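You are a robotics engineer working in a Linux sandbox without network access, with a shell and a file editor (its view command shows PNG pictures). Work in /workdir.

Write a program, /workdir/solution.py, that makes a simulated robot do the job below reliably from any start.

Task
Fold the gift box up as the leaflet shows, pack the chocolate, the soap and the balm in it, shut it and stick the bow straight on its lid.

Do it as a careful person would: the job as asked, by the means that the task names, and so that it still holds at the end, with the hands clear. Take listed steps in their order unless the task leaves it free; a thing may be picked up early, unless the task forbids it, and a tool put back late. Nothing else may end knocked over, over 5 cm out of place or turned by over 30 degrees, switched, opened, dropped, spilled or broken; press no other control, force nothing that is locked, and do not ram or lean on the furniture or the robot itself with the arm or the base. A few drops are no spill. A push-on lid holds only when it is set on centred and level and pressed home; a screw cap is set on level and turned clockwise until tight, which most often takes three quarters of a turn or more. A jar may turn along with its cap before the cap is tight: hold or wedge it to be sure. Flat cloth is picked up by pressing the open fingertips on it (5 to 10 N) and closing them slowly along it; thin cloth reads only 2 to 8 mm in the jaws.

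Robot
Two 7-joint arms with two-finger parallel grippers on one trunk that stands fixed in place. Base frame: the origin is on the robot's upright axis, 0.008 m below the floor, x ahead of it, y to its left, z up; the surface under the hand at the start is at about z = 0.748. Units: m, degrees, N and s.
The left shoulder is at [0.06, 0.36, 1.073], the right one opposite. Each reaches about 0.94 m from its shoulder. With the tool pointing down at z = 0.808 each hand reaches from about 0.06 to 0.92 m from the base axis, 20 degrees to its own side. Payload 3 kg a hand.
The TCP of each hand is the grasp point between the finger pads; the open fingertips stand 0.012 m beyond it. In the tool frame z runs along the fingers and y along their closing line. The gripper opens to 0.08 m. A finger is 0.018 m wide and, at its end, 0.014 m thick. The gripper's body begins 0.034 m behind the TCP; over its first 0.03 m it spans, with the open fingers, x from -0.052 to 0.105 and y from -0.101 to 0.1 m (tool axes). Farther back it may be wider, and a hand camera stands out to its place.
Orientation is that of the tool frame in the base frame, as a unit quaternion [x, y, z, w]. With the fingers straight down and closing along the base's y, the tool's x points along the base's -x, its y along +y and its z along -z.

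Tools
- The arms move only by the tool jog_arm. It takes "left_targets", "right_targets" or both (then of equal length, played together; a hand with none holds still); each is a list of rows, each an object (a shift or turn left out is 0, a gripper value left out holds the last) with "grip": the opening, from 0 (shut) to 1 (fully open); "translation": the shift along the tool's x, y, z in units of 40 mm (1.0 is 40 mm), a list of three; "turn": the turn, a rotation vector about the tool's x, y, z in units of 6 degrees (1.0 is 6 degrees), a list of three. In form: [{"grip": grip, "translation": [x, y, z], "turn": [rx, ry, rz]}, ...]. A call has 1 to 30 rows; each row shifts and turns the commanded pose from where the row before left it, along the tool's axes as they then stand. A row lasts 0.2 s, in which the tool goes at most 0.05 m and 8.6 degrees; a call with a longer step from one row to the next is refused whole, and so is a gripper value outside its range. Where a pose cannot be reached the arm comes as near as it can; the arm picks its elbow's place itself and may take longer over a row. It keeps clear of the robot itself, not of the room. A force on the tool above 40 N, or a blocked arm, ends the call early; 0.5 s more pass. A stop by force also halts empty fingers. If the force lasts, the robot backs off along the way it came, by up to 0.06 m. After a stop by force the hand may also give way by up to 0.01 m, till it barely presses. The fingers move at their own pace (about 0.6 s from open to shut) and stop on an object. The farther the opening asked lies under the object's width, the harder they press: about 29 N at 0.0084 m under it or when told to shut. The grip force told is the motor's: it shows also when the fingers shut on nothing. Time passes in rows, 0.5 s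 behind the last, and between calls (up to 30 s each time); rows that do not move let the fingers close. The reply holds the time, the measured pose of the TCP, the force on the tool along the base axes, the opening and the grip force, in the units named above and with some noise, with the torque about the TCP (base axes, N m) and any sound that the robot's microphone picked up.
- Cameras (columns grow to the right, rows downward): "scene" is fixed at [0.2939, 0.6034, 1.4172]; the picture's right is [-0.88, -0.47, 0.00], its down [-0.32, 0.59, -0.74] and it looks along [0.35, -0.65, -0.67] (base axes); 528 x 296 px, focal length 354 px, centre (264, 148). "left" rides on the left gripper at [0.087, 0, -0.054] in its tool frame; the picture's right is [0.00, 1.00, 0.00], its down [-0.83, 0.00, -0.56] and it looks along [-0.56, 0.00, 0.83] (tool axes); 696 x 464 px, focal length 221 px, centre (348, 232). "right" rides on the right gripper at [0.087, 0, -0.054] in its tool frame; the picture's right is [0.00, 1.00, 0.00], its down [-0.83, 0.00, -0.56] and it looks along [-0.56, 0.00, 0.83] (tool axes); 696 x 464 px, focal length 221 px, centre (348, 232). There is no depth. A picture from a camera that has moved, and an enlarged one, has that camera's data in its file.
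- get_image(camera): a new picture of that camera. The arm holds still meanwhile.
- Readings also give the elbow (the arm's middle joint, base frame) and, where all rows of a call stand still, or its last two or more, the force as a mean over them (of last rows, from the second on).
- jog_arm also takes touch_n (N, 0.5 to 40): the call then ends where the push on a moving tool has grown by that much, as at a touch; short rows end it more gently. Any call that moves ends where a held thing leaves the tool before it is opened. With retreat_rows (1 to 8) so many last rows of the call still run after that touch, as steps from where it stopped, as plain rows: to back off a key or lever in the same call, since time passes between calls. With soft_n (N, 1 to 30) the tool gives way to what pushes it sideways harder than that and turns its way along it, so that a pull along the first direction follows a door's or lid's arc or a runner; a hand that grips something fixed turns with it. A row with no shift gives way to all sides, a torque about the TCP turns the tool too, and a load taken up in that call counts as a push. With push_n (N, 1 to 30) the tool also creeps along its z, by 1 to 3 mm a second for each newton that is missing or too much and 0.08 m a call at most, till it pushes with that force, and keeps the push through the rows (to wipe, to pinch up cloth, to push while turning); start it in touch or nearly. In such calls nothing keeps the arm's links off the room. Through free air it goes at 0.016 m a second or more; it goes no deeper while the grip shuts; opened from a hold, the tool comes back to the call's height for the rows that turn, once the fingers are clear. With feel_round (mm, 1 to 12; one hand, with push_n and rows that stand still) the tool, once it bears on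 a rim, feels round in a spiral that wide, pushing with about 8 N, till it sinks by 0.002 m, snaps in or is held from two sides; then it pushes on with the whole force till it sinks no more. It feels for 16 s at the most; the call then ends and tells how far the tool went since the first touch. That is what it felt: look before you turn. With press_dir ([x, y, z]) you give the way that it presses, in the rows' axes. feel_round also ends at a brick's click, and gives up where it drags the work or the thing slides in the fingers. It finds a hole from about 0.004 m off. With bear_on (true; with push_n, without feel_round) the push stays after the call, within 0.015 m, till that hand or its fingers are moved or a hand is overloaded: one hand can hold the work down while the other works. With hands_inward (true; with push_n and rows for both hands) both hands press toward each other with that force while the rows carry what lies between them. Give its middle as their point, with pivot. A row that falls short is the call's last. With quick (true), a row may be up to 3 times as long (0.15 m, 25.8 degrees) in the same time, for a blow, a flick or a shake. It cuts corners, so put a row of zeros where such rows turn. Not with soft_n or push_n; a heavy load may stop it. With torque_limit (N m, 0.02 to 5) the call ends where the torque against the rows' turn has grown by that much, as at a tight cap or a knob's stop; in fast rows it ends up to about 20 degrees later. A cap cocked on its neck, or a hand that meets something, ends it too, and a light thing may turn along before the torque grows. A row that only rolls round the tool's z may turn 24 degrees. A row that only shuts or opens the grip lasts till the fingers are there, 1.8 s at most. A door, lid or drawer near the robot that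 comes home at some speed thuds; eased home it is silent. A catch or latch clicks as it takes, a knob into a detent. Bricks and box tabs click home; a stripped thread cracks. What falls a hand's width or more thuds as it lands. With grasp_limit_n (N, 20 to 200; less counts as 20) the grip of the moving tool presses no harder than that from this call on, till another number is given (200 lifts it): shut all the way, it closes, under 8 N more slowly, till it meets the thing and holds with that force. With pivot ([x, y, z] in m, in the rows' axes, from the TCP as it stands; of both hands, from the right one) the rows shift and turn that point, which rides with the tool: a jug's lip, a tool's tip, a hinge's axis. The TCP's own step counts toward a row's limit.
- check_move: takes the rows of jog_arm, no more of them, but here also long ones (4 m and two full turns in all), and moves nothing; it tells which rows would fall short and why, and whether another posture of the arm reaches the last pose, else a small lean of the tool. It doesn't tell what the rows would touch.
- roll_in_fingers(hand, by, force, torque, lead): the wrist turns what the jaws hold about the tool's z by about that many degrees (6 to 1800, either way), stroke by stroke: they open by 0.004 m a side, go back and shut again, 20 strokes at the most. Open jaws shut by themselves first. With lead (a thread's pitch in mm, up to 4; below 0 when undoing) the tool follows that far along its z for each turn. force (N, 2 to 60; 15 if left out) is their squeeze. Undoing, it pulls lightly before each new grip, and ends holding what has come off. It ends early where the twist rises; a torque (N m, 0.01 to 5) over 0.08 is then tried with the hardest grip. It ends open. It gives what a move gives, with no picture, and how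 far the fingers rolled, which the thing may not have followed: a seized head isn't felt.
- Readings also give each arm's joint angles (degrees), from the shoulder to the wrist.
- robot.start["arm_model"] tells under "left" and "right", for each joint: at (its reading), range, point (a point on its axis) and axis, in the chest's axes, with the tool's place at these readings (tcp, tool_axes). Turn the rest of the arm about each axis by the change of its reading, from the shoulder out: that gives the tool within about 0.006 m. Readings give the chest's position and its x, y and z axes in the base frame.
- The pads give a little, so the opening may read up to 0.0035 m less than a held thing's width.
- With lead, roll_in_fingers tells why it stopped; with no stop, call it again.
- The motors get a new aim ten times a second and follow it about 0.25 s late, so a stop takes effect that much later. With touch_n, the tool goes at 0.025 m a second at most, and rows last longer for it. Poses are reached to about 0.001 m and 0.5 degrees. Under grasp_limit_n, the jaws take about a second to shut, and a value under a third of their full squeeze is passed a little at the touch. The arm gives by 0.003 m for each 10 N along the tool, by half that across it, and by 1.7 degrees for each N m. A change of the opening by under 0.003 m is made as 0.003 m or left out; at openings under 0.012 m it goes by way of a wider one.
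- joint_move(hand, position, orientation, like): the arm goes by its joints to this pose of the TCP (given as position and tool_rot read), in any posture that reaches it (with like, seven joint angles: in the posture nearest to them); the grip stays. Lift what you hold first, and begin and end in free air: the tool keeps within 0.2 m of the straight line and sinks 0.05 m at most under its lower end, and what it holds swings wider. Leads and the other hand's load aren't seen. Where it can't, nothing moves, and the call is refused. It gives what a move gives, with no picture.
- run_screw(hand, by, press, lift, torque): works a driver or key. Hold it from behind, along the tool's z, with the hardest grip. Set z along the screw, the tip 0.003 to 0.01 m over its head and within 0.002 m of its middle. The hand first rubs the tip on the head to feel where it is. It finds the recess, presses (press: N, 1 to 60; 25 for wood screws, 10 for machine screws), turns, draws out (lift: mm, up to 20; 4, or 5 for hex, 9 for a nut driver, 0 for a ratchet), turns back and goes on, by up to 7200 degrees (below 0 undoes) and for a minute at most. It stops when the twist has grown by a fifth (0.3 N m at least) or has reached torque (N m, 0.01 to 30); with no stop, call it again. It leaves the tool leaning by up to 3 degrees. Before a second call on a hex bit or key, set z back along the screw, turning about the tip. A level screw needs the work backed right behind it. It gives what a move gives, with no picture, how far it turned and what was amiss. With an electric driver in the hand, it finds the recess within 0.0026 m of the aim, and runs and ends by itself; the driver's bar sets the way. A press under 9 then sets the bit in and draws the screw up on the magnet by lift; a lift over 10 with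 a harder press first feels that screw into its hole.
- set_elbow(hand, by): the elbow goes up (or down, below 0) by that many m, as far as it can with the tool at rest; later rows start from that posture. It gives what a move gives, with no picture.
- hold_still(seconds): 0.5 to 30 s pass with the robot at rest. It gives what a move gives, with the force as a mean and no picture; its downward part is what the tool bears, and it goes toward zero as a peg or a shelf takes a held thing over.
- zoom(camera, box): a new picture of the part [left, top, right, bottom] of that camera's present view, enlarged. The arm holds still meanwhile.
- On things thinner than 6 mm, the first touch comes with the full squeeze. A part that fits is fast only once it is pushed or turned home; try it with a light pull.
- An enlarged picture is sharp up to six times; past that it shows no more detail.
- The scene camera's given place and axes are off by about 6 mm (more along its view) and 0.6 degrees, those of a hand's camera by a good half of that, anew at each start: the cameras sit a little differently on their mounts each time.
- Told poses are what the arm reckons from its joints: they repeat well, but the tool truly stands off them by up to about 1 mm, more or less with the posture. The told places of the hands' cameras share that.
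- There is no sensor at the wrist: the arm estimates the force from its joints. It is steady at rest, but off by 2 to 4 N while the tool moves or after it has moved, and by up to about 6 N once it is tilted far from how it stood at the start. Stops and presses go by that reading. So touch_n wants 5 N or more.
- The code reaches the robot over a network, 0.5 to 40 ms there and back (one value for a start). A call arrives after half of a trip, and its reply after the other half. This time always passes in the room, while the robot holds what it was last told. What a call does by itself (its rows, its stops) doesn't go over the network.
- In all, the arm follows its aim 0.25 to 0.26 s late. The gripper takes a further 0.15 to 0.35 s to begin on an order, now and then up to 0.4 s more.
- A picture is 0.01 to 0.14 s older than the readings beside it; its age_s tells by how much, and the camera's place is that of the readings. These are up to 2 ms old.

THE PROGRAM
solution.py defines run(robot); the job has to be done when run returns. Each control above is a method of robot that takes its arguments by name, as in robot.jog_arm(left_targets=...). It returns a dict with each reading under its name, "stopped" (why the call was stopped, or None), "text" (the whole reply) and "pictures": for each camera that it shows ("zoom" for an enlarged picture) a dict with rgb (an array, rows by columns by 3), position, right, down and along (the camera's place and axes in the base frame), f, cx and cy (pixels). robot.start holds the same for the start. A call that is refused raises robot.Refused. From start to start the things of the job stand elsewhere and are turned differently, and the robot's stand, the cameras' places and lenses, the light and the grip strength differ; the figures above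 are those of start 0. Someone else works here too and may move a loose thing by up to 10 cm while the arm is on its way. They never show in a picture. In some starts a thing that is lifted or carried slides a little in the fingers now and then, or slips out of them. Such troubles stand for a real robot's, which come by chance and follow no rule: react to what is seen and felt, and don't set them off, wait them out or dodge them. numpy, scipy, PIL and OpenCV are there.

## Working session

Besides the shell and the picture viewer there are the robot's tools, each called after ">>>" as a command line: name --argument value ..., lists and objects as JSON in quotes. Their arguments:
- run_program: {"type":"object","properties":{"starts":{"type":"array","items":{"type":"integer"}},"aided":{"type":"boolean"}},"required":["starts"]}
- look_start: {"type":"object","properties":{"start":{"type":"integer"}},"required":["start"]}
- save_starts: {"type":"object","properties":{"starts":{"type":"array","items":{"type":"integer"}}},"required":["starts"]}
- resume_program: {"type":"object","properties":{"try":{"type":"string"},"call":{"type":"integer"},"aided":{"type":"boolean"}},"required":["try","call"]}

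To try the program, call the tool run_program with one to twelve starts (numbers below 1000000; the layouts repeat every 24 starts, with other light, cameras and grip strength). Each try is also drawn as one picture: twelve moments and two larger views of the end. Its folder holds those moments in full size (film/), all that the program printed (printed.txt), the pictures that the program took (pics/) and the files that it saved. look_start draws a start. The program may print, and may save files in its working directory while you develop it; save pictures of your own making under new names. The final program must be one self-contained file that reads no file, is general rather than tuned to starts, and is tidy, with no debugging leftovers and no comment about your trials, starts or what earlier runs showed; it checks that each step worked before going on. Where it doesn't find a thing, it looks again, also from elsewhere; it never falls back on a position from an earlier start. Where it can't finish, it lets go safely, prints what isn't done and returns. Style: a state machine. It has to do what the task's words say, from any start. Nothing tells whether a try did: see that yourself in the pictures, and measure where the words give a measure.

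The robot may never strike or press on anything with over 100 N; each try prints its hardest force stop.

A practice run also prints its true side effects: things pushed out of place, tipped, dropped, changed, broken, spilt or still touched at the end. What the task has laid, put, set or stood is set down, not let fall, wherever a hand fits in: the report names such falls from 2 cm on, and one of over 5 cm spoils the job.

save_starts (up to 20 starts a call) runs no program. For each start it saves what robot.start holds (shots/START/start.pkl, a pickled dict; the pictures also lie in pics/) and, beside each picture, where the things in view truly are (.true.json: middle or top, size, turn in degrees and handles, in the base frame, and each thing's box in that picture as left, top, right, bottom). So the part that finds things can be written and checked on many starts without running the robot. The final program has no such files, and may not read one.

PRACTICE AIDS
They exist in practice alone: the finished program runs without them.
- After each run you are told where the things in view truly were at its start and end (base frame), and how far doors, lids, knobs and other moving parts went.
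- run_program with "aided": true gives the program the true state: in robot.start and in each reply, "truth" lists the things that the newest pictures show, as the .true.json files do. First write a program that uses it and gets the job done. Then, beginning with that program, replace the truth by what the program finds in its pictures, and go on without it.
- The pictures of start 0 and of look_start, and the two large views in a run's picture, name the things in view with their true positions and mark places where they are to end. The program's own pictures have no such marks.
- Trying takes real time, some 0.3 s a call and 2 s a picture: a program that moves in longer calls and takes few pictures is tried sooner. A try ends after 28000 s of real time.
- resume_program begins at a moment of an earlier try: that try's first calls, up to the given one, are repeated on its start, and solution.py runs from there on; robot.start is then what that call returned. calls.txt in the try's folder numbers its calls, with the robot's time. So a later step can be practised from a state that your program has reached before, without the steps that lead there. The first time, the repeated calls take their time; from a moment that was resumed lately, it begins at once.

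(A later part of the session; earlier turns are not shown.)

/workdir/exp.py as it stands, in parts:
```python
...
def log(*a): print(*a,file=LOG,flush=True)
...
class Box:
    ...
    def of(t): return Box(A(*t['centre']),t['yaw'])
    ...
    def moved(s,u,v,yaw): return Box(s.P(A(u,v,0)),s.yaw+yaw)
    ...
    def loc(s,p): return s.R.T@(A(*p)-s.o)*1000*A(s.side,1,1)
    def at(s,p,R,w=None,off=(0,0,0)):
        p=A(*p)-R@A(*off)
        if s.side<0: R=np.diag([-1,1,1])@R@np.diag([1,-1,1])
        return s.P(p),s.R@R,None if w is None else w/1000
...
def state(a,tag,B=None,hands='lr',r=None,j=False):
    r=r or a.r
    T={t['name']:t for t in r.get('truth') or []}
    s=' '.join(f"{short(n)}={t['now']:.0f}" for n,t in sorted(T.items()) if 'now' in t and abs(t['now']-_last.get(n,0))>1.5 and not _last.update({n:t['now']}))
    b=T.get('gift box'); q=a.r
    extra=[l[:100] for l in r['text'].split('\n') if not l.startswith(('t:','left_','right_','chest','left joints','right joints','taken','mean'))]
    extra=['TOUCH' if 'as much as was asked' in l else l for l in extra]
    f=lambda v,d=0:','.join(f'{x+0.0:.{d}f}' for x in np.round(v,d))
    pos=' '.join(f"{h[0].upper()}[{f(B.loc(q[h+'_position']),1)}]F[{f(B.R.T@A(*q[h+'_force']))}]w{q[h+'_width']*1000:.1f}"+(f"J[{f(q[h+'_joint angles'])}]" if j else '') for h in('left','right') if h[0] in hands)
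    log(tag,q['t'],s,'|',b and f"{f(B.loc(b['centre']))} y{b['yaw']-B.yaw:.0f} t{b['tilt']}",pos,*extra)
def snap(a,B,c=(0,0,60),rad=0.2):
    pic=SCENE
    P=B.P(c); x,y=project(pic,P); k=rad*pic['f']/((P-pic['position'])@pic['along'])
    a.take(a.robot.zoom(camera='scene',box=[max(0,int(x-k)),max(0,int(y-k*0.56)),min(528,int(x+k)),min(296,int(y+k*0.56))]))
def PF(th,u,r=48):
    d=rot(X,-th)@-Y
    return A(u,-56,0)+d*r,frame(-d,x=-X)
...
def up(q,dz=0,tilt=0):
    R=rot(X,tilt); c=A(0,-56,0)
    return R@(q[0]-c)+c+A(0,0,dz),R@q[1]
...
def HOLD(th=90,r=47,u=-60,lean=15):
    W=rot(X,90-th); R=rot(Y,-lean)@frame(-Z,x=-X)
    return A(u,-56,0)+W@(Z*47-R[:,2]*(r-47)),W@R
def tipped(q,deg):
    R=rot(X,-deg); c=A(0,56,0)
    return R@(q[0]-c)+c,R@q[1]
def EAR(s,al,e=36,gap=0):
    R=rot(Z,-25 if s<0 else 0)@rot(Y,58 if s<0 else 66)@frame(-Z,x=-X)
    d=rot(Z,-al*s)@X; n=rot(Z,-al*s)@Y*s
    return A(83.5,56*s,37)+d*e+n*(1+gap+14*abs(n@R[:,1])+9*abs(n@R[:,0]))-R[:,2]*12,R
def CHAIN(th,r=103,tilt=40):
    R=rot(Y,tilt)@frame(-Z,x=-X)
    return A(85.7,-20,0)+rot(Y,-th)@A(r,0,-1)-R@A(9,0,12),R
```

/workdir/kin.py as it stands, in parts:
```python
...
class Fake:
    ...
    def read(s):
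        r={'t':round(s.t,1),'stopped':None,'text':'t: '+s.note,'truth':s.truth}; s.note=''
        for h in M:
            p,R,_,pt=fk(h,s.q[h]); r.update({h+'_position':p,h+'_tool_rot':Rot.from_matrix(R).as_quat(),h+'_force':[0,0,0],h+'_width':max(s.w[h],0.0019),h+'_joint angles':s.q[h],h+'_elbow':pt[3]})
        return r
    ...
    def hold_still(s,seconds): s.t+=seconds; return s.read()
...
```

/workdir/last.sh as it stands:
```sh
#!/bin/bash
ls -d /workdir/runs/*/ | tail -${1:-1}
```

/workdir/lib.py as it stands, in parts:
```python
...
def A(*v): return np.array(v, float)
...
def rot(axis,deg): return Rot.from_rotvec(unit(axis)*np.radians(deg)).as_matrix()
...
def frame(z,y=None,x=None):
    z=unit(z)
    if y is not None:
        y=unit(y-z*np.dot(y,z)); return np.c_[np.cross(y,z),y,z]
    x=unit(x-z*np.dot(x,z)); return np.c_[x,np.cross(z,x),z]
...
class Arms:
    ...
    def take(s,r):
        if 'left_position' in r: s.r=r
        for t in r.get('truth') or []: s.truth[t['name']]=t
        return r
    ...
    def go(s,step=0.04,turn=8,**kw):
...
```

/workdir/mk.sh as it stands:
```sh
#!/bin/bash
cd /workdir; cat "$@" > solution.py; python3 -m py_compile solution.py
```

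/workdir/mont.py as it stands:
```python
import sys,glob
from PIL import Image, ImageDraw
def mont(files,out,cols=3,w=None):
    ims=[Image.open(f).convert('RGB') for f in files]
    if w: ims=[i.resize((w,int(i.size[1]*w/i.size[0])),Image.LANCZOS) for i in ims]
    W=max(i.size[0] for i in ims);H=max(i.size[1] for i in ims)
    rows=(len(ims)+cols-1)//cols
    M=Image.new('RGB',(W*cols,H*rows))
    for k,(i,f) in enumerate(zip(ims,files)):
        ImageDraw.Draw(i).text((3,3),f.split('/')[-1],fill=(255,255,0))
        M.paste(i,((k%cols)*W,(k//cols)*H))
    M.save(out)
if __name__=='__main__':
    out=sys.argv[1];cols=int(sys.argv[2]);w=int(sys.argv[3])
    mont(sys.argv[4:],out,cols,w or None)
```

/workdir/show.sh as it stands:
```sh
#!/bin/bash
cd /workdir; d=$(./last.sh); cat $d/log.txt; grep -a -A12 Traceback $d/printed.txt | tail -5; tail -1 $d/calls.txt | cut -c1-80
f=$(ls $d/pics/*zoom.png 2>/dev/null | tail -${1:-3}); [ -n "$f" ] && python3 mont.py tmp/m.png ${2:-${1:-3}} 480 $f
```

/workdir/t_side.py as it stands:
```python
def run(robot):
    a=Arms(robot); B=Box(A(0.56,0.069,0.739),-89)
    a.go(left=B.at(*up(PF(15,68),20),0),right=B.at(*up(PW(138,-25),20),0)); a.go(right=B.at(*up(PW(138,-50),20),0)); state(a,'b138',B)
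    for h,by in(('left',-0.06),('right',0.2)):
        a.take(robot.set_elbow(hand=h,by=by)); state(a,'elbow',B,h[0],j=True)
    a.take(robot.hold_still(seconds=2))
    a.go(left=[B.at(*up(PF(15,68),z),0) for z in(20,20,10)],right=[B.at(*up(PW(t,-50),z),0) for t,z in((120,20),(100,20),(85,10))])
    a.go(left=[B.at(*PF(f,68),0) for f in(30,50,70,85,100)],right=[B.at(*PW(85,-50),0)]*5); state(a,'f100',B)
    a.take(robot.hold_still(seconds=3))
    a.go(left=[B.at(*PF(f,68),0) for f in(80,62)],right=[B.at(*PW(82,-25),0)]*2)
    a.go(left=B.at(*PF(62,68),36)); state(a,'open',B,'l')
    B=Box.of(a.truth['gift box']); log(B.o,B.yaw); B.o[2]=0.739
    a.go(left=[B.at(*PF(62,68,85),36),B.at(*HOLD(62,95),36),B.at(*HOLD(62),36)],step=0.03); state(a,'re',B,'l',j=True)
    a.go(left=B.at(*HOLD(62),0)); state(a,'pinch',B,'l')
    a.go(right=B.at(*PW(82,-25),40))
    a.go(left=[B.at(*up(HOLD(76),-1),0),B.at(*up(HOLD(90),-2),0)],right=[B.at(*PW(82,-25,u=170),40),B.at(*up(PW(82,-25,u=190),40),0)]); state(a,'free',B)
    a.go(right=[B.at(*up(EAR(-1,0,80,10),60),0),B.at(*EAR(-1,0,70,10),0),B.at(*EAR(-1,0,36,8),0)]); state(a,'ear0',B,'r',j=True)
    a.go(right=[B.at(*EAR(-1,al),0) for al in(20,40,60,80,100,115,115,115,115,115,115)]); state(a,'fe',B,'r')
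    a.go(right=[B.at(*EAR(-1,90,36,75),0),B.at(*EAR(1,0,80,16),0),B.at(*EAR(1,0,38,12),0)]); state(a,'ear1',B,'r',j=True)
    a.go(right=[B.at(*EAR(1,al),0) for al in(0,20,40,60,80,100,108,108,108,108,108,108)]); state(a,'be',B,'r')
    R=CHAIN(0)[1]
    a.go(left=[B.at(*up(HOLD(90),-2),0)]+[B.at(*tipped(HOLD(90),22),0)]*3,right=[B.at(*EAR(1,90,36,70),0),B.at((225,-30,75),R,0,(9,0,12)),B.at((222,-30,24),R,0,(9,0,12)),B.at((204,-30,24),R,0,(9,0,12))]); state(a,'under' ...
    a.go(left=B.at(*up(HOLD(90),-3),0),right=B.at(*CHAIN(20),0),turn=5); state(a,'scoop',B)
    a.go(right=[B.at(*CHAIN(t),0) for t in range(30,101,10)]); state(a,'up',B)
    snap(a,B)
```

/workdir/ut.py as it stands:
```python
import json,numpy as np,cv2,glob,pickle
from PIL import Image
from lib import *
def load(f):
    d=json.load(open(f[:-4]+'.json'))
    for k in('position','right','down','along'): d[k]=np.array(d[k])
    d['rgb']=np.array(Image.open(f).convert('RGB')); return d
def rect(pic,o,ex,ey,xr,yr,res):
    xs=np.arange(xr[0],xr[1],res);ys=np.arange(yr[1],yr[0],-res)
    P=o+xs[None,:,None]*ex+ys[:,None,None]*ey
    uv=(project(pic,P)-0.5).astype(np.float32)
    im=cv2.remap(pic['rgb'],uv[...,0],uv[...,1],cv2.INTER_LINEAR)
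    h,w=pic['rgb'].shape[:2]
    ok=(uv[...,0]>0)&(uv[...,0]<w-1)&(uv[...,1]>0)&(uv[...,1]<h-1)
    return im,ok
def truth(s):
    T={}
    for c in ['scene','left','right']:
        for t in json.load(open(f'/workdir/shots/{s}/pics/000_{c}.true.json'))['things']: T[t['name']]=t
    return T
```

>>> resume_program --try "020_start19" --call 18 --aided true

```text
start 19: the program ran to its end; ended at 79 s after 18 calls; force stops 0; side effects: gift box front is still touched; gift box right dust is still touched; picture: runs/023_start19/film.png
truly, at the start (base frame, m): gift box middle [0.6, 0.074, 0.739], turned -84.0 degrees; chocolate middle [0.636, -0.328, 0.754], turned -71.0 degrees; gift box inside top [0.604, 0.075, 0.74], turned -84.0 degrees; soap middle [0.594, -0.251, 0.755], turned -71.0 degrees; balm middle [0.684, -0.221, 0.754], turned -71.0 degrees; bow middle [0.779, -0.266, 0.757], turned -71.0 degrees; gift box front wall middle [0.515, 0.065, 0.739], turned to 0.0 degrees (shut 90.0, open 0.0); gift box left front ear middle [0.505, 0.173, 0.739], turned to -0.0 degrees (shut 90.0, open 0.0); gift box left outer wall middle [0.588, 0.19, 0.739], turned to -0.0 degrees (shut 90.0, open 0.0); gift box left wall top middle [0.584, 0.222, 0.739], turned to 0.0 degrees (shut 90.0, open 0.0); gift box back wall middle [0.686, 0.083, 0.739], turned to -0.0 degrees (shut 90.0, open 0.0); gift box right front ear middle [0.528, -0.042, 0.739], turned to -0.0 degrees (shut 90.0, open 0.0); gift box left inner wall middle [0.581, 0.254, 0.739], turned to 0.0 degrees (shut 90.0, open 0.0); gift box left back ear middle [0.673, 0.191, 0.739], turned to 0.0 degrees (shut 90.0, open 0.0); gift box right outer wall middle [0.612, -0.041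, 0.739], turned to -0.0 degrees (shut 90.0, open 0.0); gift box right wall top middle [0.616, -0.073, 0.739], turned to 0.0 degrees (shut 90.0, open 0.0)
truly, at the end (base frame, m): gift box middle [0.561, 0.065, 0.751], turned -89.0 degrees; chocolate middle [0.636, -0.328, 0.754], turned -71.0 degrees; gift box inside top [0.565, 0.065, 0.751], turned -89.0 degrees; balm middle [0.684, -0.221, 0.754], turned -71.0 degrees; bow middle [0.779, -0.266, 0.757], turned -71.0 degrees; gift box right lid wing middle [0.653, -0.033, 0.849], turned to -0.0 degrees (shut 90.0, open 0.0); gift box right front ear middle [0.479, -0.044, 0.767], turned to -0.0 degrees (shut 90.0, open 0.0); gift box front wall middle [0.477, 0.064, 0.766], turned to 6.2 degrees (shut 90.0, open 0.0); gift box right back ear middle [0.619, -0.042, 0.772], turned to -0.6 degrees (shut 90.0, open 0.0); gift box right outer wall middle [0.562, -0.051, 0.752], turned to 0.6 degrees (shut 90.0, open 0.0); gift box lid middle [0.651, 0.067, 0.847], turned to -35.1 degrees (shut 90.0, open 0.0); gift box tuck flap middle [0.7, 0.067, 0.912], turned to 0.4 degrees (shut 90.0, open 0.0); gift box right wall top middle [0.563, -0.083, 0.752], turned to -0.1 degrees (shut 90.0, open 0.0); gift box right inner wall middle [0.563, -0.115, 0.753], turned to -0.0 degrees (shut 90.0, open 0.0); gift box back wall middle [0.617, 0.066, 0.773], turned to 96.5 degrees (shut 90.0, open 0.0); gift box left front ear middle [0.476, 0.172, 0.766], turned to -0.0 degrees (shut 90.0, open 0.0)
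truly, parts that move: gift box front wall turns from 90 (shut) to 0 (open) degrees: 0 at the start, 0 to 14.5 on the way, 6.2 at the end; gift box left front ear turns from 90 (shut) to 0 (open) degrees: -0 at the start, -0 to -0 on the way, -0 at the end; gift box left outer wall turns from 90 (shut) to 0 (open) degrees: -0 at the start, -0 to -0 on the way, -0 at the end; gift box left wall top turns from 90 (shut) to 0 (open) degrees: 0 at the start, 0 to 0 on the way, 0 at the end; gift box back wall turns from 90 (shut) to 0 (open) degrees: -0 at the start, -0 to 137.2 on the way, 96.5 at the end; gift box right front ear turns from 90 (shut) to 0 (open) degrees: -0 at the start, -0 to -0 on the way, -0 at the end; gift box left inner wall turns from 90 (shut) to 0 (open) degrees: 0 at the start, 0 to 0 on the way, 0 at the end; gift box left back ear turns from 90 (shut) to 0 (open) degrees: 0 at the start, 0 to 0 on the way, 0 at the end
```

```bash
cd /workdir && ./show.sh 1
```

```text
A 38.5 b=75 f=4 | 4,1,10 y0 t11 
held 50.9 b=135 lid=14 | 2,2,10 y0 t10 L[68.6,-100.5,32.2]F[2,4,-2]w1.8 R[116.6,-45.0,109.7]F[0,-5,5]w1.8
B 53.7 b=77 lid=-1 | 4,1,10 y0 t11 
held 58.8 b=134 lid=16 | 2,2,11 y0 t11 L[68.8,-100.4,32.7]F[1,4,-2]w1.8 R[116.8,-45.5,110.3]F[1,-7,7]w1.9
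C 66.6 b=75 lid=2 | 4,1,10 y0 t11 
D 77.1 b=81 lid=-29 | 4,1,10 y0 t10 
36 78.6 s jog_arm
```

```bash
cd /workdir
cat > t1.py <<'EOF'
def run(robot):
    a=Arms(robot); B=Box(A(0.559,0.066,0.739),-89)
    def jm(h,q,like):
        a.take(robot.joint_move(hand=h,position=q[0].tolist(),orientation=Rot.from_matrix(q[1]).as_quat().tolist(),like=like)); a.cmd[h]=q[:2]
    a.go(left=B.at(*PF(62,68,130),36)); jm('left',B.at(*HOLD(62,130)),[-17,50,58,125,-100,45,20]); state(a,'jm',B,'l',j=True)
    a.take(robot.set_elbow(hand='right',by=0.2))
    a.go(left=B.at(*HOLD(62),36),step=0.03)
    a.go(left=B.at(*HOLD(62),0)); state(a,'pinch',B,'l',j=True)
EOF
sed -n '/a.go(right=B.at(\*PW(82,-25),40))/,$p' t_side.py | sed 's/EAR(1,0,38,12)/EAR(1,0,44,18)/; s/EAR(1,0,80,16)/EAR(1,0,80,22)/' >> t1.py
./mk.sh lib.py exp.py t1.py
```

```text
(no output)
```

>>> resume_program --try "021_start19" --call 27 --aided true

```text
start 19: the program ran to its end; ended at 82 s after 15 calls; force stops 0; side effects: gift box front is still touched; picture: runs/024_start19/film.png
truly, at the start (base frame, m): gift box middle [0.6, 0.074, 0.739], turned -84.0 degrees; chocolate middle [0.636, -0.328, 0.754], turned -71.0 degrees; gift box inside top [0.604, 0.075, 0.74], turned -84.0 degrees; soap middle [0.594, -0.251, 0.755], turned -71.0 degrees; balm middle [0.684, -0.221, 0.754], turned -71.0 degrees; bow middle [0.779, -0.266, 0.757], turned -71.0 degrees; gift box front wall middle [0.515, 0.065, 0.739], turned to 0.0 degrees (shut 90.0, open 0.0); gift box left front ear middle [0.505, 0.173, 0.739], turned to -0.0 degrees (shut 90.0, open 0.0); gift box left outer wall middle [0.588, 0.19, 0.739], turned to -0.0 degrees (shut 90.0, open 0.0); gift box left wall top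 middle [0.584, 0.222, 0.739], turned to 0.0 degrees (shut 90.0, open 0.0); gift box back wall middle [0.686, 0.083, 0.739], turned to -0.0 degrees (shut 90.0, open 0.0); gift box right front ear middle [0.528, -0.042, 0.739], turned to -0.0 degrees (shut 90.0, open 0.0); gift box left inner wall middle [0.581, 0.254, 0.739], turned to 0.0 degrees (shut 90.0, open 0.0); gift box left back ear middle [0.673, 0.191, 0.739], turned to 0.0 degrees (shut 90.0, open 0.0); gift box right outer wall middle [0.612, -0.041, 0.739], turned to -0.0 degrees (shut 90.0, open 0.0); gift box right wall top middle [0.616, -0.073, 0.739], turned to 0.0 degrees (shut 90.0, open 0.0)
truly, at the end (base frame, m): gift box middle [0.56, 0.067, 0.742], turned -89.0 degrees; chocolate middle [0.636, -0.328, 0.754], turned -71.0 degrees; gift box inside top [0.564, 0.067, 0.743], turned -89.0 degrees; soap middle [0.594, -0.251, 0.755], turned -71.0 degrees; balm middle [0.684, -0.221, 0.754], turned -71.0 degrees; bow middle [0.779, -0.266, 0.757], turned -71.0 degrees; gift box left front ear middle [0.501, 0.175, 0.767], turned to -0.0 degrees (shut 90.0, open 0.0); gift box front wall middle [0.503, 0.067, 0.772], turned to 89.1 degrees (shut 90.0, open 0.0); gift box right front ear middle [0.526, -0.029, 0.773], turned to 57.9 degrees (shut 90.0, open 0.0); gift box left outer wall middle [0.557, 0.183, 0.739], turned to 1.6 degrees (shut 90.0, open 0.0); gift box right outer wall middle [0.562, -0.049, 0.744], turned to -0.7 degrees (shut 90.0, open 0.0); gift box right back ear middle [0.622, -0.036, 0.774], turned to 26.6 degrees (shut 90.0, open 0.0); gift box right wall top middle [0.563, -0.081, 0.746], turned to 27.4 degrees (shut 90.0, open 0.0); gift box right inner wall middle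 [0.563, -0.109, 0.761], turned to 0.3 degrees (shut 90.0, open 0.0); gift box left back ear middle [0.627, 0.177, 0.763], turned to 1.3 degrees (shut 90.0, open 0.0); gift box left inner wall middle [0.556, 0.247, 0.74], turned to 0.4 degrees (shut 90.0, open 0.0)
truly, parts that move: gift box front wall turns from 90 (shut) to 0 (open) degrees: 0 at the start, 0 to 100.4 on the way, 89.1 at the end; gift box left front ear turns from 90 (shut) to 0 (open) degrees: -0 at the start, -0 to -0 on the way, -0 at the end; gift box left outer wall turns from 90 (shut) to 0 (open) degrees: -0 at the start, -0 to 1.9 on the way, 1.6 at the end; gift box left wall top turns from 90 (shut) to 0 (open) degrees: 0 at the start, 0 to 1.5 on the way, 1.2 at the end; gift box back wall turns from 90 (shut) to 0 (open) degrees: -0 at the start, -0 to 86.4 on the way, 67.2 at the end; gift box right front ear turns from 90 (shut) to 0 (open) degrees: -0 at the start, -0 to 111.5 on the way, 57.9 at the end; gift box left inner wall turns from 90 (shut) to 0 (open) degrees: 0 at the start, 0 to 0.4 on the way, 0.4 at the end; gift box left back ear turns from 90 (shut) to 0 (open) degrees: 0 at the start, -0.2 to 1.3 on the way, 1.3 at the end
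```

```bash
cd /workdir && ./show.sh 1
```

```text
jm 54.9 b=81 f=55 lid=-24 | 0,-1,0 y0 t0 L[-81.5,-116.1,112.2]F[0,-1,0]w35.5J[-54,30,69,149,-126,19,35]
pinch 59.8 f=60 | -1,-3,2 y0 t2 L[-60.4,-78.3,41.7]F[0,-1,0]w1.9J[-40,47,56,139,-133,29,33]
free 62.8 b=67 f=88 | -1,1,1 y0 t1 L[-60.1,-55.9,45.4]F[-1,0,0]w1.9 R[190.0,103.8,159.3]F[-1,-1,-1]w0.0
ear0 67.9  | -1,0,1 y0 t2 R[129.0,-84.5,43.5]F[0,-1,0]w0.0J[4,30,23,137,133,39,4]
fe 70.6 rfe=112 | -1,1,1 y0 t2 R[91.6,-21.5,43.6]F[1,-2,0]w0.0
ear1 72.7 rbe=2 rfe=58 | -1,1,1 y0 t2 R[139.7,89.0,40.6]F[1,-1,0]w0.0J[0,50,15,100,78,55,35]
be 75.6 f=92 lo=2 rbe=58 ro=-11 rt=8 | -8,-4,4 y0 t3 R[105.0,26.0,45.6]F[21,7,8]w0.0
under 77.9 f=88 ro=-2 rt=0 | 0,6,26 y1 t24 L[-59.9,-30.4,86.1]F[-2,-3,3]w1.9J[-44,58,66,120,-38,55,-42] R[219.1,-30.5,27.4]F[1,-1,-1]w0.0J[5,31,12,129,75,34,35]
scoop 79.4 rbe=27 ri=13 ro=7 rt=14 | -2,1,3 y1 t2 L[-60.4,-56.1,45.2]F[0,0,2]w1.9 R[197.7,-19.8,38.1]F[2,-2,-2]w0.0
up 81.5 ri=0 ro=-1 rt=27 | -1,1,3 y0 t2 L[-60.2,-56.0,44.2]F[1,-1,0]w1.9 R[83.4,-19.6,105.6]F[1,-2,1]w0.0
42 81.5 s zoom
```

```bash
cd /workdir && cat >> exp.py <<'EOF'
def jm(a,h,q,like):
    a.take(a.robot.joint_move(hand=h,position=q[0].tolist(),orientation=Rot.from_matrix(q[1]).as_quat().tolist(),like=like)); a.cmd[h]=q[:2]
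def SWEEP(s,al): return EAR(s,al,np.interp(al,[0,20,40,60,80,100,110],[38,31,27,25,28,36,38]))
EOF
cat > t1.py <<'EOF'
def run(robot):
    a=Arms(robot); B=Box(A(0.559,0.066,0.739),-89)
    a.go(left=[B.at(*up(HOLD(90),-4),0)]*3,right=[B.at(*EAR(-1,90,36,75),0),B.at(*EAR(1,0,80,24),0),B.at(*EAR(1,0,38,22),0)]); state(a,'ear1',B)
    a.go(right=[B.at(*SWEEP(1,al),0) for al in(0,20,40,60,80,100,110,110,110,110,110,110)]); state(a,'be',B,'r')
    R=CHAIN(0)[1]
    a.go(left=[B.at(*up(HOLD(90),-2),0)]+[B.at(*tipped(HOLD(90),22),0)]*3,right=[B.at(*EAR(1,90,36,70),0),B.at((225,-30,75),R,0,(9,0,12)),B.at((222,-30,24),R,0,(9,0,12)),B.at((204,-30,24),R,0,(9,0,12))]); state(a,'under',B,'r')
    a.go(left=B.at(*up(HOLD(90),-4),0),right=B.at(*CHAIN(20),0),turn=5); state(a,'scoop',B)
    for t in(40,60,80,100):
        a.go(right=[B.at(*CHAIN(t),0) for t in (t-10,t)]); state(a,'up',B)
    snap(a,B)
EOF
./mk.sh lib.py exp.py t1.py
```

```text
(no output)
```

>>> resume_program --try "024_start19" --call 36 --aided true

```text
start 19: the program ran to its end; ended at 83 s after 9 calls; force stops 0; side effects: gift box front is still touched; picture: runs/025_start19/film.png
truly, at the start (base frame, m): gift box middle [0.6, 0.074, 0.739], turned -84.0 degrees; chocolate middle [0.636, -0.328, 0.754], turned -71.0 degrees; gift box inside top [0.604, 0.075, 0.74], turned -84.0 degrees; soap middle [0.594, -0.251, 0.755], turned -71.0 degrees; balm middle [0.684, -0.221, 0.754], turned -71.0 degrees; bow middle [0.779, -0.266, 0.757], turned -71.0 degrees; gift box front wall middle [0.515, 0.065, 0.739], turned to 0.0 degrees (shut 90.0, open 0.0); gift box left front ear middle [0.505, 0.173, 0.739], turned to -0.0 degrees (shut 90.0, open 0.0); gift box left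 outer wall middle [0.588, 0.19, 0.739], turned to -0.0 degrees (shut 90.0, open 0.0); gift box left wall top middle [0.584, 0.222, 0.739], turned to 0.0 degrees (shut 90.0, open 0.0); gift box back wall middle [0.686, 0.083, 0.739], turned to -0.0 degrees (shut 90.0, open 0.0); gift box right front ear middle [0.528, -0.042, 0.739], turned to -0.0 degrees (shut 90.0, open 0.0); gift box left inner wall middle [0.581, 0.254, 0.739], turned to 0.0 degrees (shut 90.0, open 0.0); gift box left back ear middle [0.673, 0.191, 0.739], turned to 0.0 degrees (shut 90.0, open 0.0); gift box right outer wall middle [0.612, -0.041, 0.739], turned to -0.0 degrees (shut 90.0, open 0.0); gift box right wall top middle [0.616, -0.073, 0.739], turned to 0.0 degrees (shut 90.0, open 0.0)
truly, at the end (base frame, m): gift box middle [0.558, 0.068, 0.739], turned -89.0 degrees; chocolate middle [0.636, -0.328, 0.754], turned -71.0 degrees; gift box inside top [0.562, 0.068, 0.74], turned -89.0 degrees; soap middle [0.594, -0.251, 0.755], turned -71.0 degrees; balm middle [0.684, -0.221, 0.754], turned -71.0 degrees; bow middle [0.779, -0.266, 0.757], turned -71.0 degrees; gift box left front ear middle [0.5, 0.175, 0.768], turned to -0.0 degrees (shut 90.0, open 0.0); gift box front wall middle [0.502, 0.067, 0.769], turned to 89.8 degrees (shut 90.0, open 0.0); gift box right front ear middle [0.525, -0.03, 0.768], turned to 57.9 degrees (shut 90.0, open 0.0); gift box left outer wall middle [0.556, 0.184, 0.739], turned to 0.6 degrees (shut 90.0, open 0.0); gift box right back ear middle [0.613, -0.03, 0.773], turned to 50.7 degrees (shut 90.0, open 0.0); gift box right outer wall middle [0.561, -0.048, 0.739], turned to 0.0 degrees (shut 90.0, open 0.0); gift box right wall top middle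 [0.561, -0.08, 0.74], turned to 21.8 degrees (shut 90.0, open 0.0); gift box right inner wall middle [0.562, -0.11, 0.752], turned to 0.7 degrees (shut 90.0, open 0.0); gift box left back ear middle [0.626, 0.177, 0.764], turned to -0.2 degrees (shut 90.0, open 0.0); gift box left inner wall middle [0.555, 0.248, 0.74], turned to 0.0 degrees (shut 90.0, open 0.0)
truly, parts that move: gift box front wall turns from 90 (shut) to 0 (open) degrees: 0 at the start, 0 to 100.4 on the way, 89.8 at the end; gift box left front ear turns from 90 (shut) to 0 (open) degrees: -0 at the start, -0 to -0 on the way, -0 at the end; gift box left outer wall turns from 90 (shut) to 0 (open) degrees: -0 at the start, -0 to 0.7 on the way, 0.6 at the end; gift box left wall top turns from 90 (shut) to 0 (open) degrees: 0 at the start, 0 to 0 on the way, -0 at the end; gift box back wall turns from 90 (shut) to 0 (open) degrees: -0 at the start, -0 to 92 on the way, 92 at the end; gift box right front ear turns from 90 (shut) to 0 (open) degrees: -0 at the start, -0 to 111.5 on the way, 57.9 at the end; gift box left inner wall turns from 90 (shut) to 0 (open) degrees: 0 at the start, 0 to 0 on the way, 0 at the end; gift box left back ear turns from 90 (shut) to 0 (open) degrees: 0 at the start, -0.2 to 0 on the way, -0.2 at the end
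```

```bash
cd /workdir && ./show.sh 1
```

```text
ear1 72.9 f=90 | -2,0,0 y0 t0 L[-60.5,-56.1,42.8]F[-1,-1,1]w1.9 R[132.5,92.5,41.4]F[1,-2,-1]w0.0
be 75.8 b=92 rbe=101 rfe=58 | -3,-2,0 y0 t0 R[91.7,18.4,42.5]F[5,1,0]w0.0
under 78.1 f=88 | -1,4,23 y0 t24 R[218.5,-30.3,27.5]F[1,-1,1]w0.0
scoop 79.6 rbe=51 ri=15 ro=7 rt=19 | -3,1,0 y1 t1 L[-60.6,-56.8,44.1]F[-1,-1,2]w1.9 R[197.0,-20.6,38.1]F[1,-2,-2]w0.0
up 80.5 rt=51 | -2,1,0 y1 t0 L[-60.7,-56.4,43.6]F[-1,-1,2]w1.9 R[179.5,-20.4,68.5]F[1,-2,0]w0.0
up 81.4 f=90 ri=1 ro=0 rt=22 | -2,0,0 y0 t0 L[-60.3,-56.7,43.2]F[0,-1,1]w1.9 R[152.2,-20.3,92.4]F[1,-2,0]w0.0
up 82.3  | -2,0,0 y0 t0 L[-60.4,-56.7,43.2]F[0,-1,1]w1.9 R[118.0,-20.6,104.6]F[1,-1,-1]w0.0
up 83.2  | -2,-1,0 y0 t0 L[-60.4,-56.7,43.3]F[0,-1,1]w1.9 R[82.9,-20.0,104.5]F[2,-3,0]w0.0
45 83.2 s zoom
```

```bash
cd /workdir && python3 - <<'EOF'
s=open('exp.py').read()
s=s.replace("""    s=' '.join(f"{short""","""    def el(*ns):
        for n in ns:
            if 'gift box '+n in T:
                x=B.R.T@A(*T['gift box '+n]['axis']); return np.degrees(np.arctan2(x[2],x[1]))%180
    e=el('left back ear','right back ear')
    if 'gift box back wall' not in T and e is not None: T['gift box back wall']={'now':e}
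    s=' '.join(f"{short""")
open('exp.py','w').write(s)
EOF
cat > t1.py <<'EOF'
def run(robot):
    a=Arms(robot); B=Box(A(0.559,0.068,0.739),-89)
    H=lambda t,z=-3:B.at(*up(HOLD(t,u=-58),z),0)
    a.go(left=H(62),right=B.at(*CHAIN(20),0),step=0.008); state(a,'scoop',B)
    for t in(40,60,80):
        a.go(right=[B.at(*CHAIN(t),0) for t in (t-10,t)]); state(a,'up',B)
    a.go(left=[H(76),H(90)]); state(a,'f',B)
    for t in(100,115):
        a.go(right=[B.at(*CHAIN(t),0) for t in (t-10,t)]); state(a,'up',B)
    snap(a,B)
EOF
./mk.sh lib.py exp.py t1.py
```

```text
(no output)
```

>>> resume_program --try "025_start19" --call 39 --aided true

```text
start 19: the program ran to its end; ended at 86 s after 8 calls; force stops 0; side effects: gift box front is still touched; gift box right inner is still touched; picture: runs/026_start19/film.png
truly, at the start (base frame, m): gift box middle [0.6, 0.074, 0.739], turned -84.0 degrees; chocolate middle [0.636, -0.328, 0.754], turned -71.0 degrees; gift box inside top [0.604, 0.075, 0.74], turned -84.0 degrees; soap middle [0.594, -0.251, 0.755], turned -71.0 degrees; balm middle [0.684, -0.221, 0.754], turned -71.0 degrees; bow middle [0.779, -0.266, 0.757], turned -71.0 degrees; gift box front wall middle [0.515, 0.065, 0.739], turned to 0.0 degrees (shut 90.0, open 0.0); gift box left front ear middle [0.505, 0.173, 0.739], turned to -0.0 degrees (shut 90.0, open 0.0); gift box left outer wall middle [0.588, 0.19, 0.739], turned to -0.0 degrees (shut 90.0, open 0.0); gift box left wall top middle [0.584, 0.222, 0.739], turned to 0.0 degrees (shut 90.0, open 0.0); gift box back wall middle [0.686, 0.083, 0.739], turned to -0.0 degrees (shut 90.0, open 0.0); gift box right front ear middle [0.528, -0.042, 0.739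], turned to -0.0 degrees (shut 90.0, open 0.0); gift box left inner wall middle [0.581, 0.254, 0.739], turned to 0.0 degrees (shut 90.0, open 0.0); gift box left back ear middle [0.673, 0.191, 0.739], turned to 0.0 degrees (shut 90.0, open 0.0); gift box right outer wall middle [0.612, -0.041, 0.739], turned to -0.0 degrees (shut 90.0, open 0.0); gift box right wall top middle [0.616, -0.073, 0.739], turned to 0.0 degrees (shut 90.0, open 0.0)
truly, at the end (base frame, m): gift box middle [0.559, 0.068, 0.739], turned -89.0 degrees; chocolate middle [0.636, -0.328, 0.754], turned -71.0 degrees; gift box inside top [0.563, 0.068, 0.74], turned -89.0 degrees; soap middle [0.594, -0.251, 0.755], turned -71.0 degrees; balm middle [0.684, -0.221, 0.754], turned -71.0 degrees; bow middle [0.779, -0.266, 0.757], turned -71.0 degrees; gift box right inner wall middle [0.56, 0.011, 0.819], turned to 15.2 degrees (shut 90.0, open 0.0); gift box right wall top middle [0.561, -0.016, 0.801], turned to 41.0 degrees (shut 90.0, open 0.0); gift box left front ear middle [0.501, 0.175, 0.767], turned to -0.0 degrees (shut 90.0, open 0.0); gift box front wall middle [0.503, 0.067, 0.769], turned to 89.7 degrees (shut 90.0, open 0.0); gift box right outer wall middle [0.561, -0.018, 0.769], turned to 90.4 degrees (shut 90.0, open 0.0); gift box left outer wall middle [0.556, 0.184, 0.739], turned to 0.5 degrees (shut 90.0, open 0.0); gift box right back ear middle [0.612, -0.012, 0.776], turned to 95.3 degrees (shut 90.0, open 0.0); gift box left wall top middle [0.556, 0.216, 0.739], turned to -0.0 degrees (shut 90.0, open 0.0); gift box back wall middle [0.632, 0.07, 0.764], turned to 56.2 degrees (shut 90.0, open 0.0); gift box left back ear middle [0.629, 0.178, 0.762], turned to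 -0.2 degrees (shut 90.0, open 0.0)
truly, parts that move: gift box front wall turns from 90 (shut) to 0 (open) degrees: 0 at the start, 0 to 91.2 on the way, 89.7 at the end; gift box left front ear turns from 90 (shut) to 0 (open) degrees: -0 at the start, -0 to -0 on the way, -0 at the end; gift box left outer wall turns from 90 (shut) to 0 (open) degrees: -0 at the start, -0 to 0.7 on the way, 0.5 at the end; gift box left wall top turns from 90 (shut) to 0 (open) degrees: 0 at the start, 0 to 0 on the way, -0 at the end; gift box back wall turns from 90 (shut) to 0 (open) degrees: -0 at the start, -0 to 92 on the way, 56.2 at the end; gift box right front ear turns from 90 (shut) to 0 (open) degrees: -0 at the start, -0 to 111.5 on the way, 90.1 at the end; gift box left inner wall turns from 90 (shut) to 0 (open) degrees: 0 at the start, 0 to 0 on the way, 0 at the end; gift box left back ear turns from 90 (shut) to 0 (open) degrees: 0 at the start, -0.2 to 0 on the way, -0.2 at the end
```

```bash
cd /workdir && ./show.sh 1
```

```text
scoop 80.6 b=61 f=62 rbe=51 rfe=58 ri=9 ro=16 rt=10 | 0,-1,0 y1 t0 L[-57.5,-78.4,38.4]F[0,-1,2]w1.9 R[197.1,-19.7,37.8]F[1,-1,-2]w0.0
up 81.5 ro=33 | 0,-1,0 y1 t0 L[-57.5,-78.4,38.3]F[1,-1,2]w1.9 R[179.3,-19.6,68.8]F[1,-2,-1]w0.0
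up 82.4 b=54 rbe=65 rfe=69 ro=54 | 0,-1,0 y1 t0 L[-57.4,-78.4,38.3]F[1,-1,2]w1.9 R[152.4,-19.3,91.7]F[1,-2,-2]w0.0
up 83.3 rbe=80 rfe=81 ri=7 ro=75 rt=8 | 0,-1,0 y1 t0 L[-57.4,-78.4,38.3]F[1,0,2]w1.9 R[118.6,-19.1,104.1]F[2,-3,0]w0.0
f 84.6 f=90 rfe=89 rt=6 | 1,0,0 y0 t0 L[-57.7,-56.4,43.4]F[1,-2,2]w1.9 R[118.8,-19.2,104.1]F[2,-3,0]w0.0
up 85.5 rbe=92 ri=12 ro=90 rt=13 | 0,0,0 y0 t0 L[-58.2,-56.6,43.5]F[0,-3,2]w1.9 R[83.2,-19.1,104.1]F[3,-1,0]w0.0
up 86.4 b=56 rbe=95 ri=15 rt=41 | 0,0,0 y0 t0 L[-58.4,-56.3,43.5]F[1,-2,2]w1.9 R[57.4,-19.0,97.2]F[3,-1,0]w0.0
47 86.4 s zoom
```

```bash
cd /workdir
cat >> exp.py <<'EOF'
def SR(tilt): return rot(Y,tilt)@frame(-Z,x=-Y)
def PUSH(u,z,w=56,tilt=25,v=0):
    R=SR(tilt); return A(u,v,z)-R@A(0,w/2+14,12),R,w
def ROLL(phi,r,tilt,w=None,v=0):
    f=np.radians(phi); R=SR(tilt)
    c=A(85.7-4.7*np.sin(f/2)-r*np.sin(f)+.75*np.cos(f),v,60+4.7*np.cos(f/2)+r*np.cos(f)+.75*np.sin(f))
    w=w or (86.5-c[0])/np.cos(np.radians(tilt))
    return c-R@A(0,w/2,12),R,w
EOF
cat > t1.py <<'EOF'
def run(robot):
    a=Arms(robot); B=Box(A(0.559,0.068,0.739),-89)
    a.take(robot.hold_still(seconds=2))
    a.go(right=[B.at(*CHAIN(t),0) for t in (70,40)]+[B.at(*CHAIN(30,150),56),B.at(*PUSH(205,60)),B.at(*PUSH(170,60))]); state(a,'rel',B,'r',j=True)
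    a.go(right=[B.at(*PUSH(*p)) for p in((145,82),(115,96),(85,98))]); state(a,'up',B,'r')
    a.go(right=[B.at(*PUSH(*p)) for p in((60,92),(45,80))]); state(a,'over',B,'r')
    for k in((90,32,25,56),(90,32,25,48),(90,32,25),(105,32,20),(120,33,15),(135,34,11),(150,36,8),(165,38,4),(178,40,0)):
        a.go(right=B.at(*ROLL(*k))); state(a,f'{k[0]}',B)
    a.go(right=B.at(*ROLL(180,40,0)[:2],0)); state(a,'shut',B,j=True)
    snap(a,B,(80,0,40),0.12)
EOF
./mk.sh lib.py exp.py t1.py
```

```text
(no output)
```

>>> resume_program --try "026_start19" --call 45 --aided true

```text
start 19: the program ran to its end; ended at 105 s after 15 calls; force stops 3, the hardest at 53 N; side effects: gift box front is still touched; gift box right side is still touched; gift box right inner is still touched; picture: runs/027_start19/film.png
truly, at the start (base frame, m): gift box middle [0.6, 0.074, 0.739], turned -84.0 degrees; chocolate middle [0.636, -0.328, 0.754], turned -71.0 degrees; gift box inside top [0.604, 0.075, 0.74], turned -84.0 degrees; soap middle [0.594, -0.251, 0.755], turned -71.0 degrees; balm middle [0.684, -0.221, 0.754], turned -71.0 degrees; bow middle [0.779, -0.266, 0.757], turned -71.0 degrees; gift box front wall middle [0.515, 0.065, 0.739], turned to 0.0 degrees (shut 90.0, open 0.0); gift box left front ear middle [0.505, 0.173, 0.739], turned to -0.0 degrees (shut 90.0, open 0.0); gift box left outer wall middle [0.588, 0.19, 0.739], turned to -0.0 degrees (shut 90.0, open 0.0); gift box left wall top middle [0.584, 0.222, 0.739], turned to 0.0 degrees (shut 90.0, open 0.0); gift box back wall middle [0.686, 0.083, 0.739], turned to -0.0 degrees (shut 90.0, open 0.0); gift box right front ear middle [0.528, -0.042, 0.739], turned to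 -0.0 degrees (shut 90.0, open 0.0); gift box left inner wall middle [0.581, 0.254, 0.739], turned to 0.0 degrees (shut 90.0, open 0.0); gift box left back ear middle [0.673, 0.191, 0.739], turned to 0.0 degrees (shut 90.0, open 0.0); gift box right outer wall middle [0.612, -0.041, 0.739], turned to -0.0 degrees (shut 90.0, open 0.0); gift box right wall top middle [0.616, -0.073, 0.739], turned to 0.0 degrees (shut 90.0, open 0.0)
truly, at the end (base frame, m): gift box middle [0.562, 0.068, 0.739], turned -88.0 degrees; chocolate middle [0.636, -0.328, 0.754], turned -71.0 degrees; gift box inside top [0.566, 0.068, 0.74], turned -88.0 degrees; soap middle [0.594, -0.251, 0.755], turned -71.0 degrees; balm middle [0.684, -0.221, 0.754], turned -71.0 degrees; bow middle [0.779, -0.266, 0.757], turned -71.0 degrees; gift box right wall top middle [0.565, -0.017, 0.801], turned to 15.8 degrees (shut 90.0, open 0.0); gift box right inner wall middle [0.564, 0.008, 0.787], turned to 108.3 degrees (shut 90.0, open 0.0); gift box right outer wall middle [0.565, -0.018, 0.769], turned to 90.4 degrees (shut 90.0, open 0.0); gift box right front ear middle [0.533, -0.016, 0.768], turned to 90.0 degrees (shut 90.0, open 0.0); gift box left front ear middle [0.502, 0.174, 0.767], turned to -0.0 degrees (shut 90.0, open 0.0); gift box right back ear middle [0.612, -0.014, 0.776], turned to 90.5 degrees (shut 90.0, open 0.0); gift box front wall middle [0.505, 0.066, 0.768], turned to 88.9 degrees (shut 90.0, open 0.0); gift box left outer wall middle [0.558, 0.184, 0.739], turned to 0.5 degrees (shut 90.0, open 0.0); gift box back wall middle [0.632, 0.07, 0.765], turned to 61.4 degrees (shut 90.0, open 0.0); gift box left wall top middle [0.557, 0.216, 0.739], turned to -0.0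 degrees (shut 90.0, open 0.0)
truly, parts that move: gift box front wall turns from 90 (shut) to 0 (open) degrees: 0 at the start, 0 to 91.2 on the way, 88.9 at the end; gift box left front ear turns from 90 (shut) to 0 (open) degrees: -0 at the start, -0 to -0 on the way, -0 at the end; gift box left outer wall turns from 90 (shut) to 0 (open) degrees: -0 at the start, -0 to 0.7 on the way, 0.5 at the end; gift box left wall top turns from 90 (shut) to 0 (open) degrees: 0 at the start, 0 to 0 on the way, -0 at the end; gift box back wall turns from 90 (shut) to 0 (open) degrees: -0 at the start, -0 to 92 on the way, 61.4 at the end; gift box right front ear turns from 90 (shut) to 0 (open) degrees: -0 at the start, -0 to 111.5 on the way, 90 at the end; gift box left inner wall turns from 90 (shut) to 0 (open) degrees: 0 at the start, 0 to 0 on the way, 0 at the end; gift box left back ear turns from 90 (shut) to 0 (open) degrees: 0 at the start, -0.2 to 0 on the way, -0.2 at the end
```

```bash
cd /workdir && ./show.sh 1
```

```text
rel 92.3 b=53 f=89 rbe=56 rfe=86 ro=43 | 1,0,0 y0 t0 R[212.8,0.7,53.4]F[3,0,0]w55.5J[6,29,16,128,47,22,-26]
up 93.4 rbe=89 rfe=90 ri=4 ro=89 rt=4 | 1,0,0 y0 t0 R[127.6,0.7,91.7]F[1,-2,0]w55.4
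over 94.3 b=58 rbe=96 ri=20 rt=46 | 0,0,0 y0 t0 R[88.3,0.6,74.2]F[3,-2,2]w55.4
90 95.0 ri=61 rt=27 | 0,0,0 y0 t0 L[-58.1,-56.4,43.5]F[-1,-2,1]w1.9 R[80.4,1.1,65.2]F[2,-2,4]w55.5
90 96.2 rbe=92 ri=64 | 1,1,0 y0 t0 L[-57.5,-56.2,43.5]F[1,-1,1]w1.9 R[77.0,0.4,66.1]F[0,-2,3]w48.6
90 97.4 rbe=93 | 0,0,0 y0 t0 L[-57.8,-56.3,43.6]F[0,-1,2]w1.9 R[73.7,0.7,67.4]F[3,-2,1]w40.3
105 98.6 ri=85 rt=16 | 0,1,0 y0 t0 L[-57.8,-56.3,43.3]F[0,-1,0]w1.9 R[72.7,1.4,63.7]F[3,-3,6]w38.4
120 99.9 b=60 rbe=90 ri=102 rt=12 | 0,1,0 y1 t0 L[-57.9,-56.3,43.3]F[-1,-1,0]w1.9 R[72.7,1.7,58.3]F[4,-2,8]w35.0
135 101.2 ri=106 rt=14 | 0,1,0 y1 t0 L[-57.9,-56.4,43.3]F[-1,-1,0]w1.9 R[72.8,2.0,57.0]F[4,-5,19]w32.5
150 102.3 ri=108 | 0,1,0 y1 t0 L[-57.9,-56.5,43.3]F[-2,-1,-1]w1.9 R[72.3,1.9,56.2]F[2,-10,29]w31.2
165 103.3  | 0,1,0 y1 t0 L[-57.9,-55.8,43.3]F[-1,-1,0]w1.9 R[72.2,2.5,57.3]F[3,-4,5]w30.4 stops so far: 1, the hardest at 40 N stopped in row 1 (right hand): the force on the tool passed its limit at 40 N (the readings are from
178 104.2 rt=16 | 0,3,0 y1 t0 L[-57.6,-54.8,43.3]F[-1,0,0]w1.9 R[71.9,4.3,57.9]F[2,-1,5]w29.6 stops so far: 2, the hardest at 50 N stopped in row 1 (right hand): the force on the tool passed its limit at 50 N (the readings are from
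shut 105.1  | 0,3,0 y1 t0 L[-57.7,-54.6,43.2]F[0,0,2]w1.9J[-36,45,51,134,-61,21,-26] R[71.9,4.7,58.6]F[0,-3,5]w29.0J[45,36,-10,113,13,30,24] stops so far: 3, the hardest at 53 N stopped in row 1 (right hand): the force on the tool passed its limit at 53 N (the readings are from
60 105.1 s zoom
```

View /workdir/tmp/m.png

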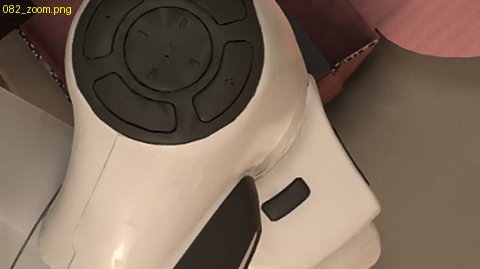

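```bash
cd /workdir
python3 - <<'EOF'
from ut import *
E={}
for s in range(24):
    T=truth(s); b=T['gift box']; o=A(*b['centre']); R=rot(Z,b['yaw'])
    p=load(f'shots/{s}/pics/000_scene.png')
    im,ok=rect(p,A(0,0,o[2]),-Y,X,(-0.5,0.3),(0.36,0.58),0.002)
    f=cv2.GaussianBlur(np.log(im.astype(np.float32)+8),(0,0),1); c=f[...,1]-f[...,2]
    g=np.zeros_like(c); g[2:-2]=np.clip(c[4:]-c[:-4],0,0.15)*ok[4:]*ok[:-4]
    ys=0.5-0.002*np.arange(c.shape[1]); best=(0,)
    for a in np.arange(-14,14,.25):
        for x0 in np.arange(.41,.53,.002):
            r=np.clip(((0.58-(x0-np.tan(np.radians(a))*(ys-o[1])))/.002).astype(int),0,len(c)-1)
            best=max(best,(g[r,np.arange(len(ys))].mean(),x0,a))
    E[s]=(round(float(best[1]),3),float(best[2]))
print(E); open('exp.py','a').write(f'EDGE={E}\n')
EOF
cat > t1.py <<'EOF'
import pickle
def run(robot):
    a=Arms(robot); B=Box.of(a.truth['gift box'])
    s=min(LAY,key=lambda k:np.linalg.norm(A(*LAY[k])-B.o)); x0,al=EDGE[s]
    G=Box(A(x0,B.o[1],B.o[2]),al-90).moved(0,72,0); log(s,B.loc(G.o),G.yaw-B.yaw)
    D=frame(-Z,x=-Y)
    sp=lambda B,s,z:B.at((s*147.5,71,z),D,0,(0,0,12))
    a.go(left=sp(B,-1,100),right=sp(B,1,100),step=0.048); a.go(left=sp(B,-1,6),right=sp(B,1,6))
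    a.go(left=sp(B,-1,-4),right=sp(B,1,-4),step=0.004); state(a,'down',B)
    path=[Box(B.o+(G.o-B.o)*k,B.yaw+(G.yaw-B.yaw)*k) for k in np.linspace(0,1,11)]
    a.go(left=[sp(b,-1,-3) for b in path],right=[sp(b,1,-3) for b in path]); state(a,'pushed',G)
    a.go(left=sp(G.moved(0,10,0),-1,60),right=sp(G.moved(0,10,0),1,60))
    B=Box.of(a.truth['gift box'])
    a.go(left=[B.at(*up(PF(60,0,110),60),50),B.at(*PF(15,0,100),50)],right=[B.at((250,0,200),D,60)]*2)
    a.go(left=B.at(*PF(15,0),50),step=0.02)
    a.go(left=B.at(*PF(15,0),0)); state(a,'pinch',B,'l',j=True); log(a.r['left_grasp_force'])
    a.go(left=[B.at(*up(PF(f,0),-1),0) for f in range(30,121,15)]); a.take(robot.hold_still(seconds=6)); state(a,'held',B,'l'); log(a.r['left_torque'])
    a.go(left=[B.at(*PF(f,0),0) for f in(104,88,72)]); a.go(left=B.at(*PF(72,0),40)); state(a,'rest',B,'l'); log(a.r['left_torque'])
EOF
python3 -c "
from ut import *
print('LAY=',{s:truth(s)['gift box']['centre'] for s in range(24)})" >> exp.py; ./mk.sh lib.py exp.py t1.py
```

```text
{0: (0.434, 0.0), 1: (0.452, 5.0), 2: (0.426, 2.5), 3: (0.452, -2.5), 4: (0.456, 7.0), 5: (0.48, -4.5), 6: (0.484, -2.25), 7: (0.476, -4.25), 8: (0.452, -2.5), 9: (0.43, -1.0), 10: (0.486, -6.0), 11: (0.462, 1.0), 12: (0.474, -2.75), 13: (0.49, -4.5), 14: (0.462, -1.5), 15: (0.484, -3.0), 16: (0.486, 0.75), 17: (0.454, -0.75), 18: (0.492, -3.25), 19: (0.47, -2.25), 20: (0.498, -2.5), 21: (0.466, 3.5), 22: (0.47, 6.0), 23: (0.426, 1.25)}
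```

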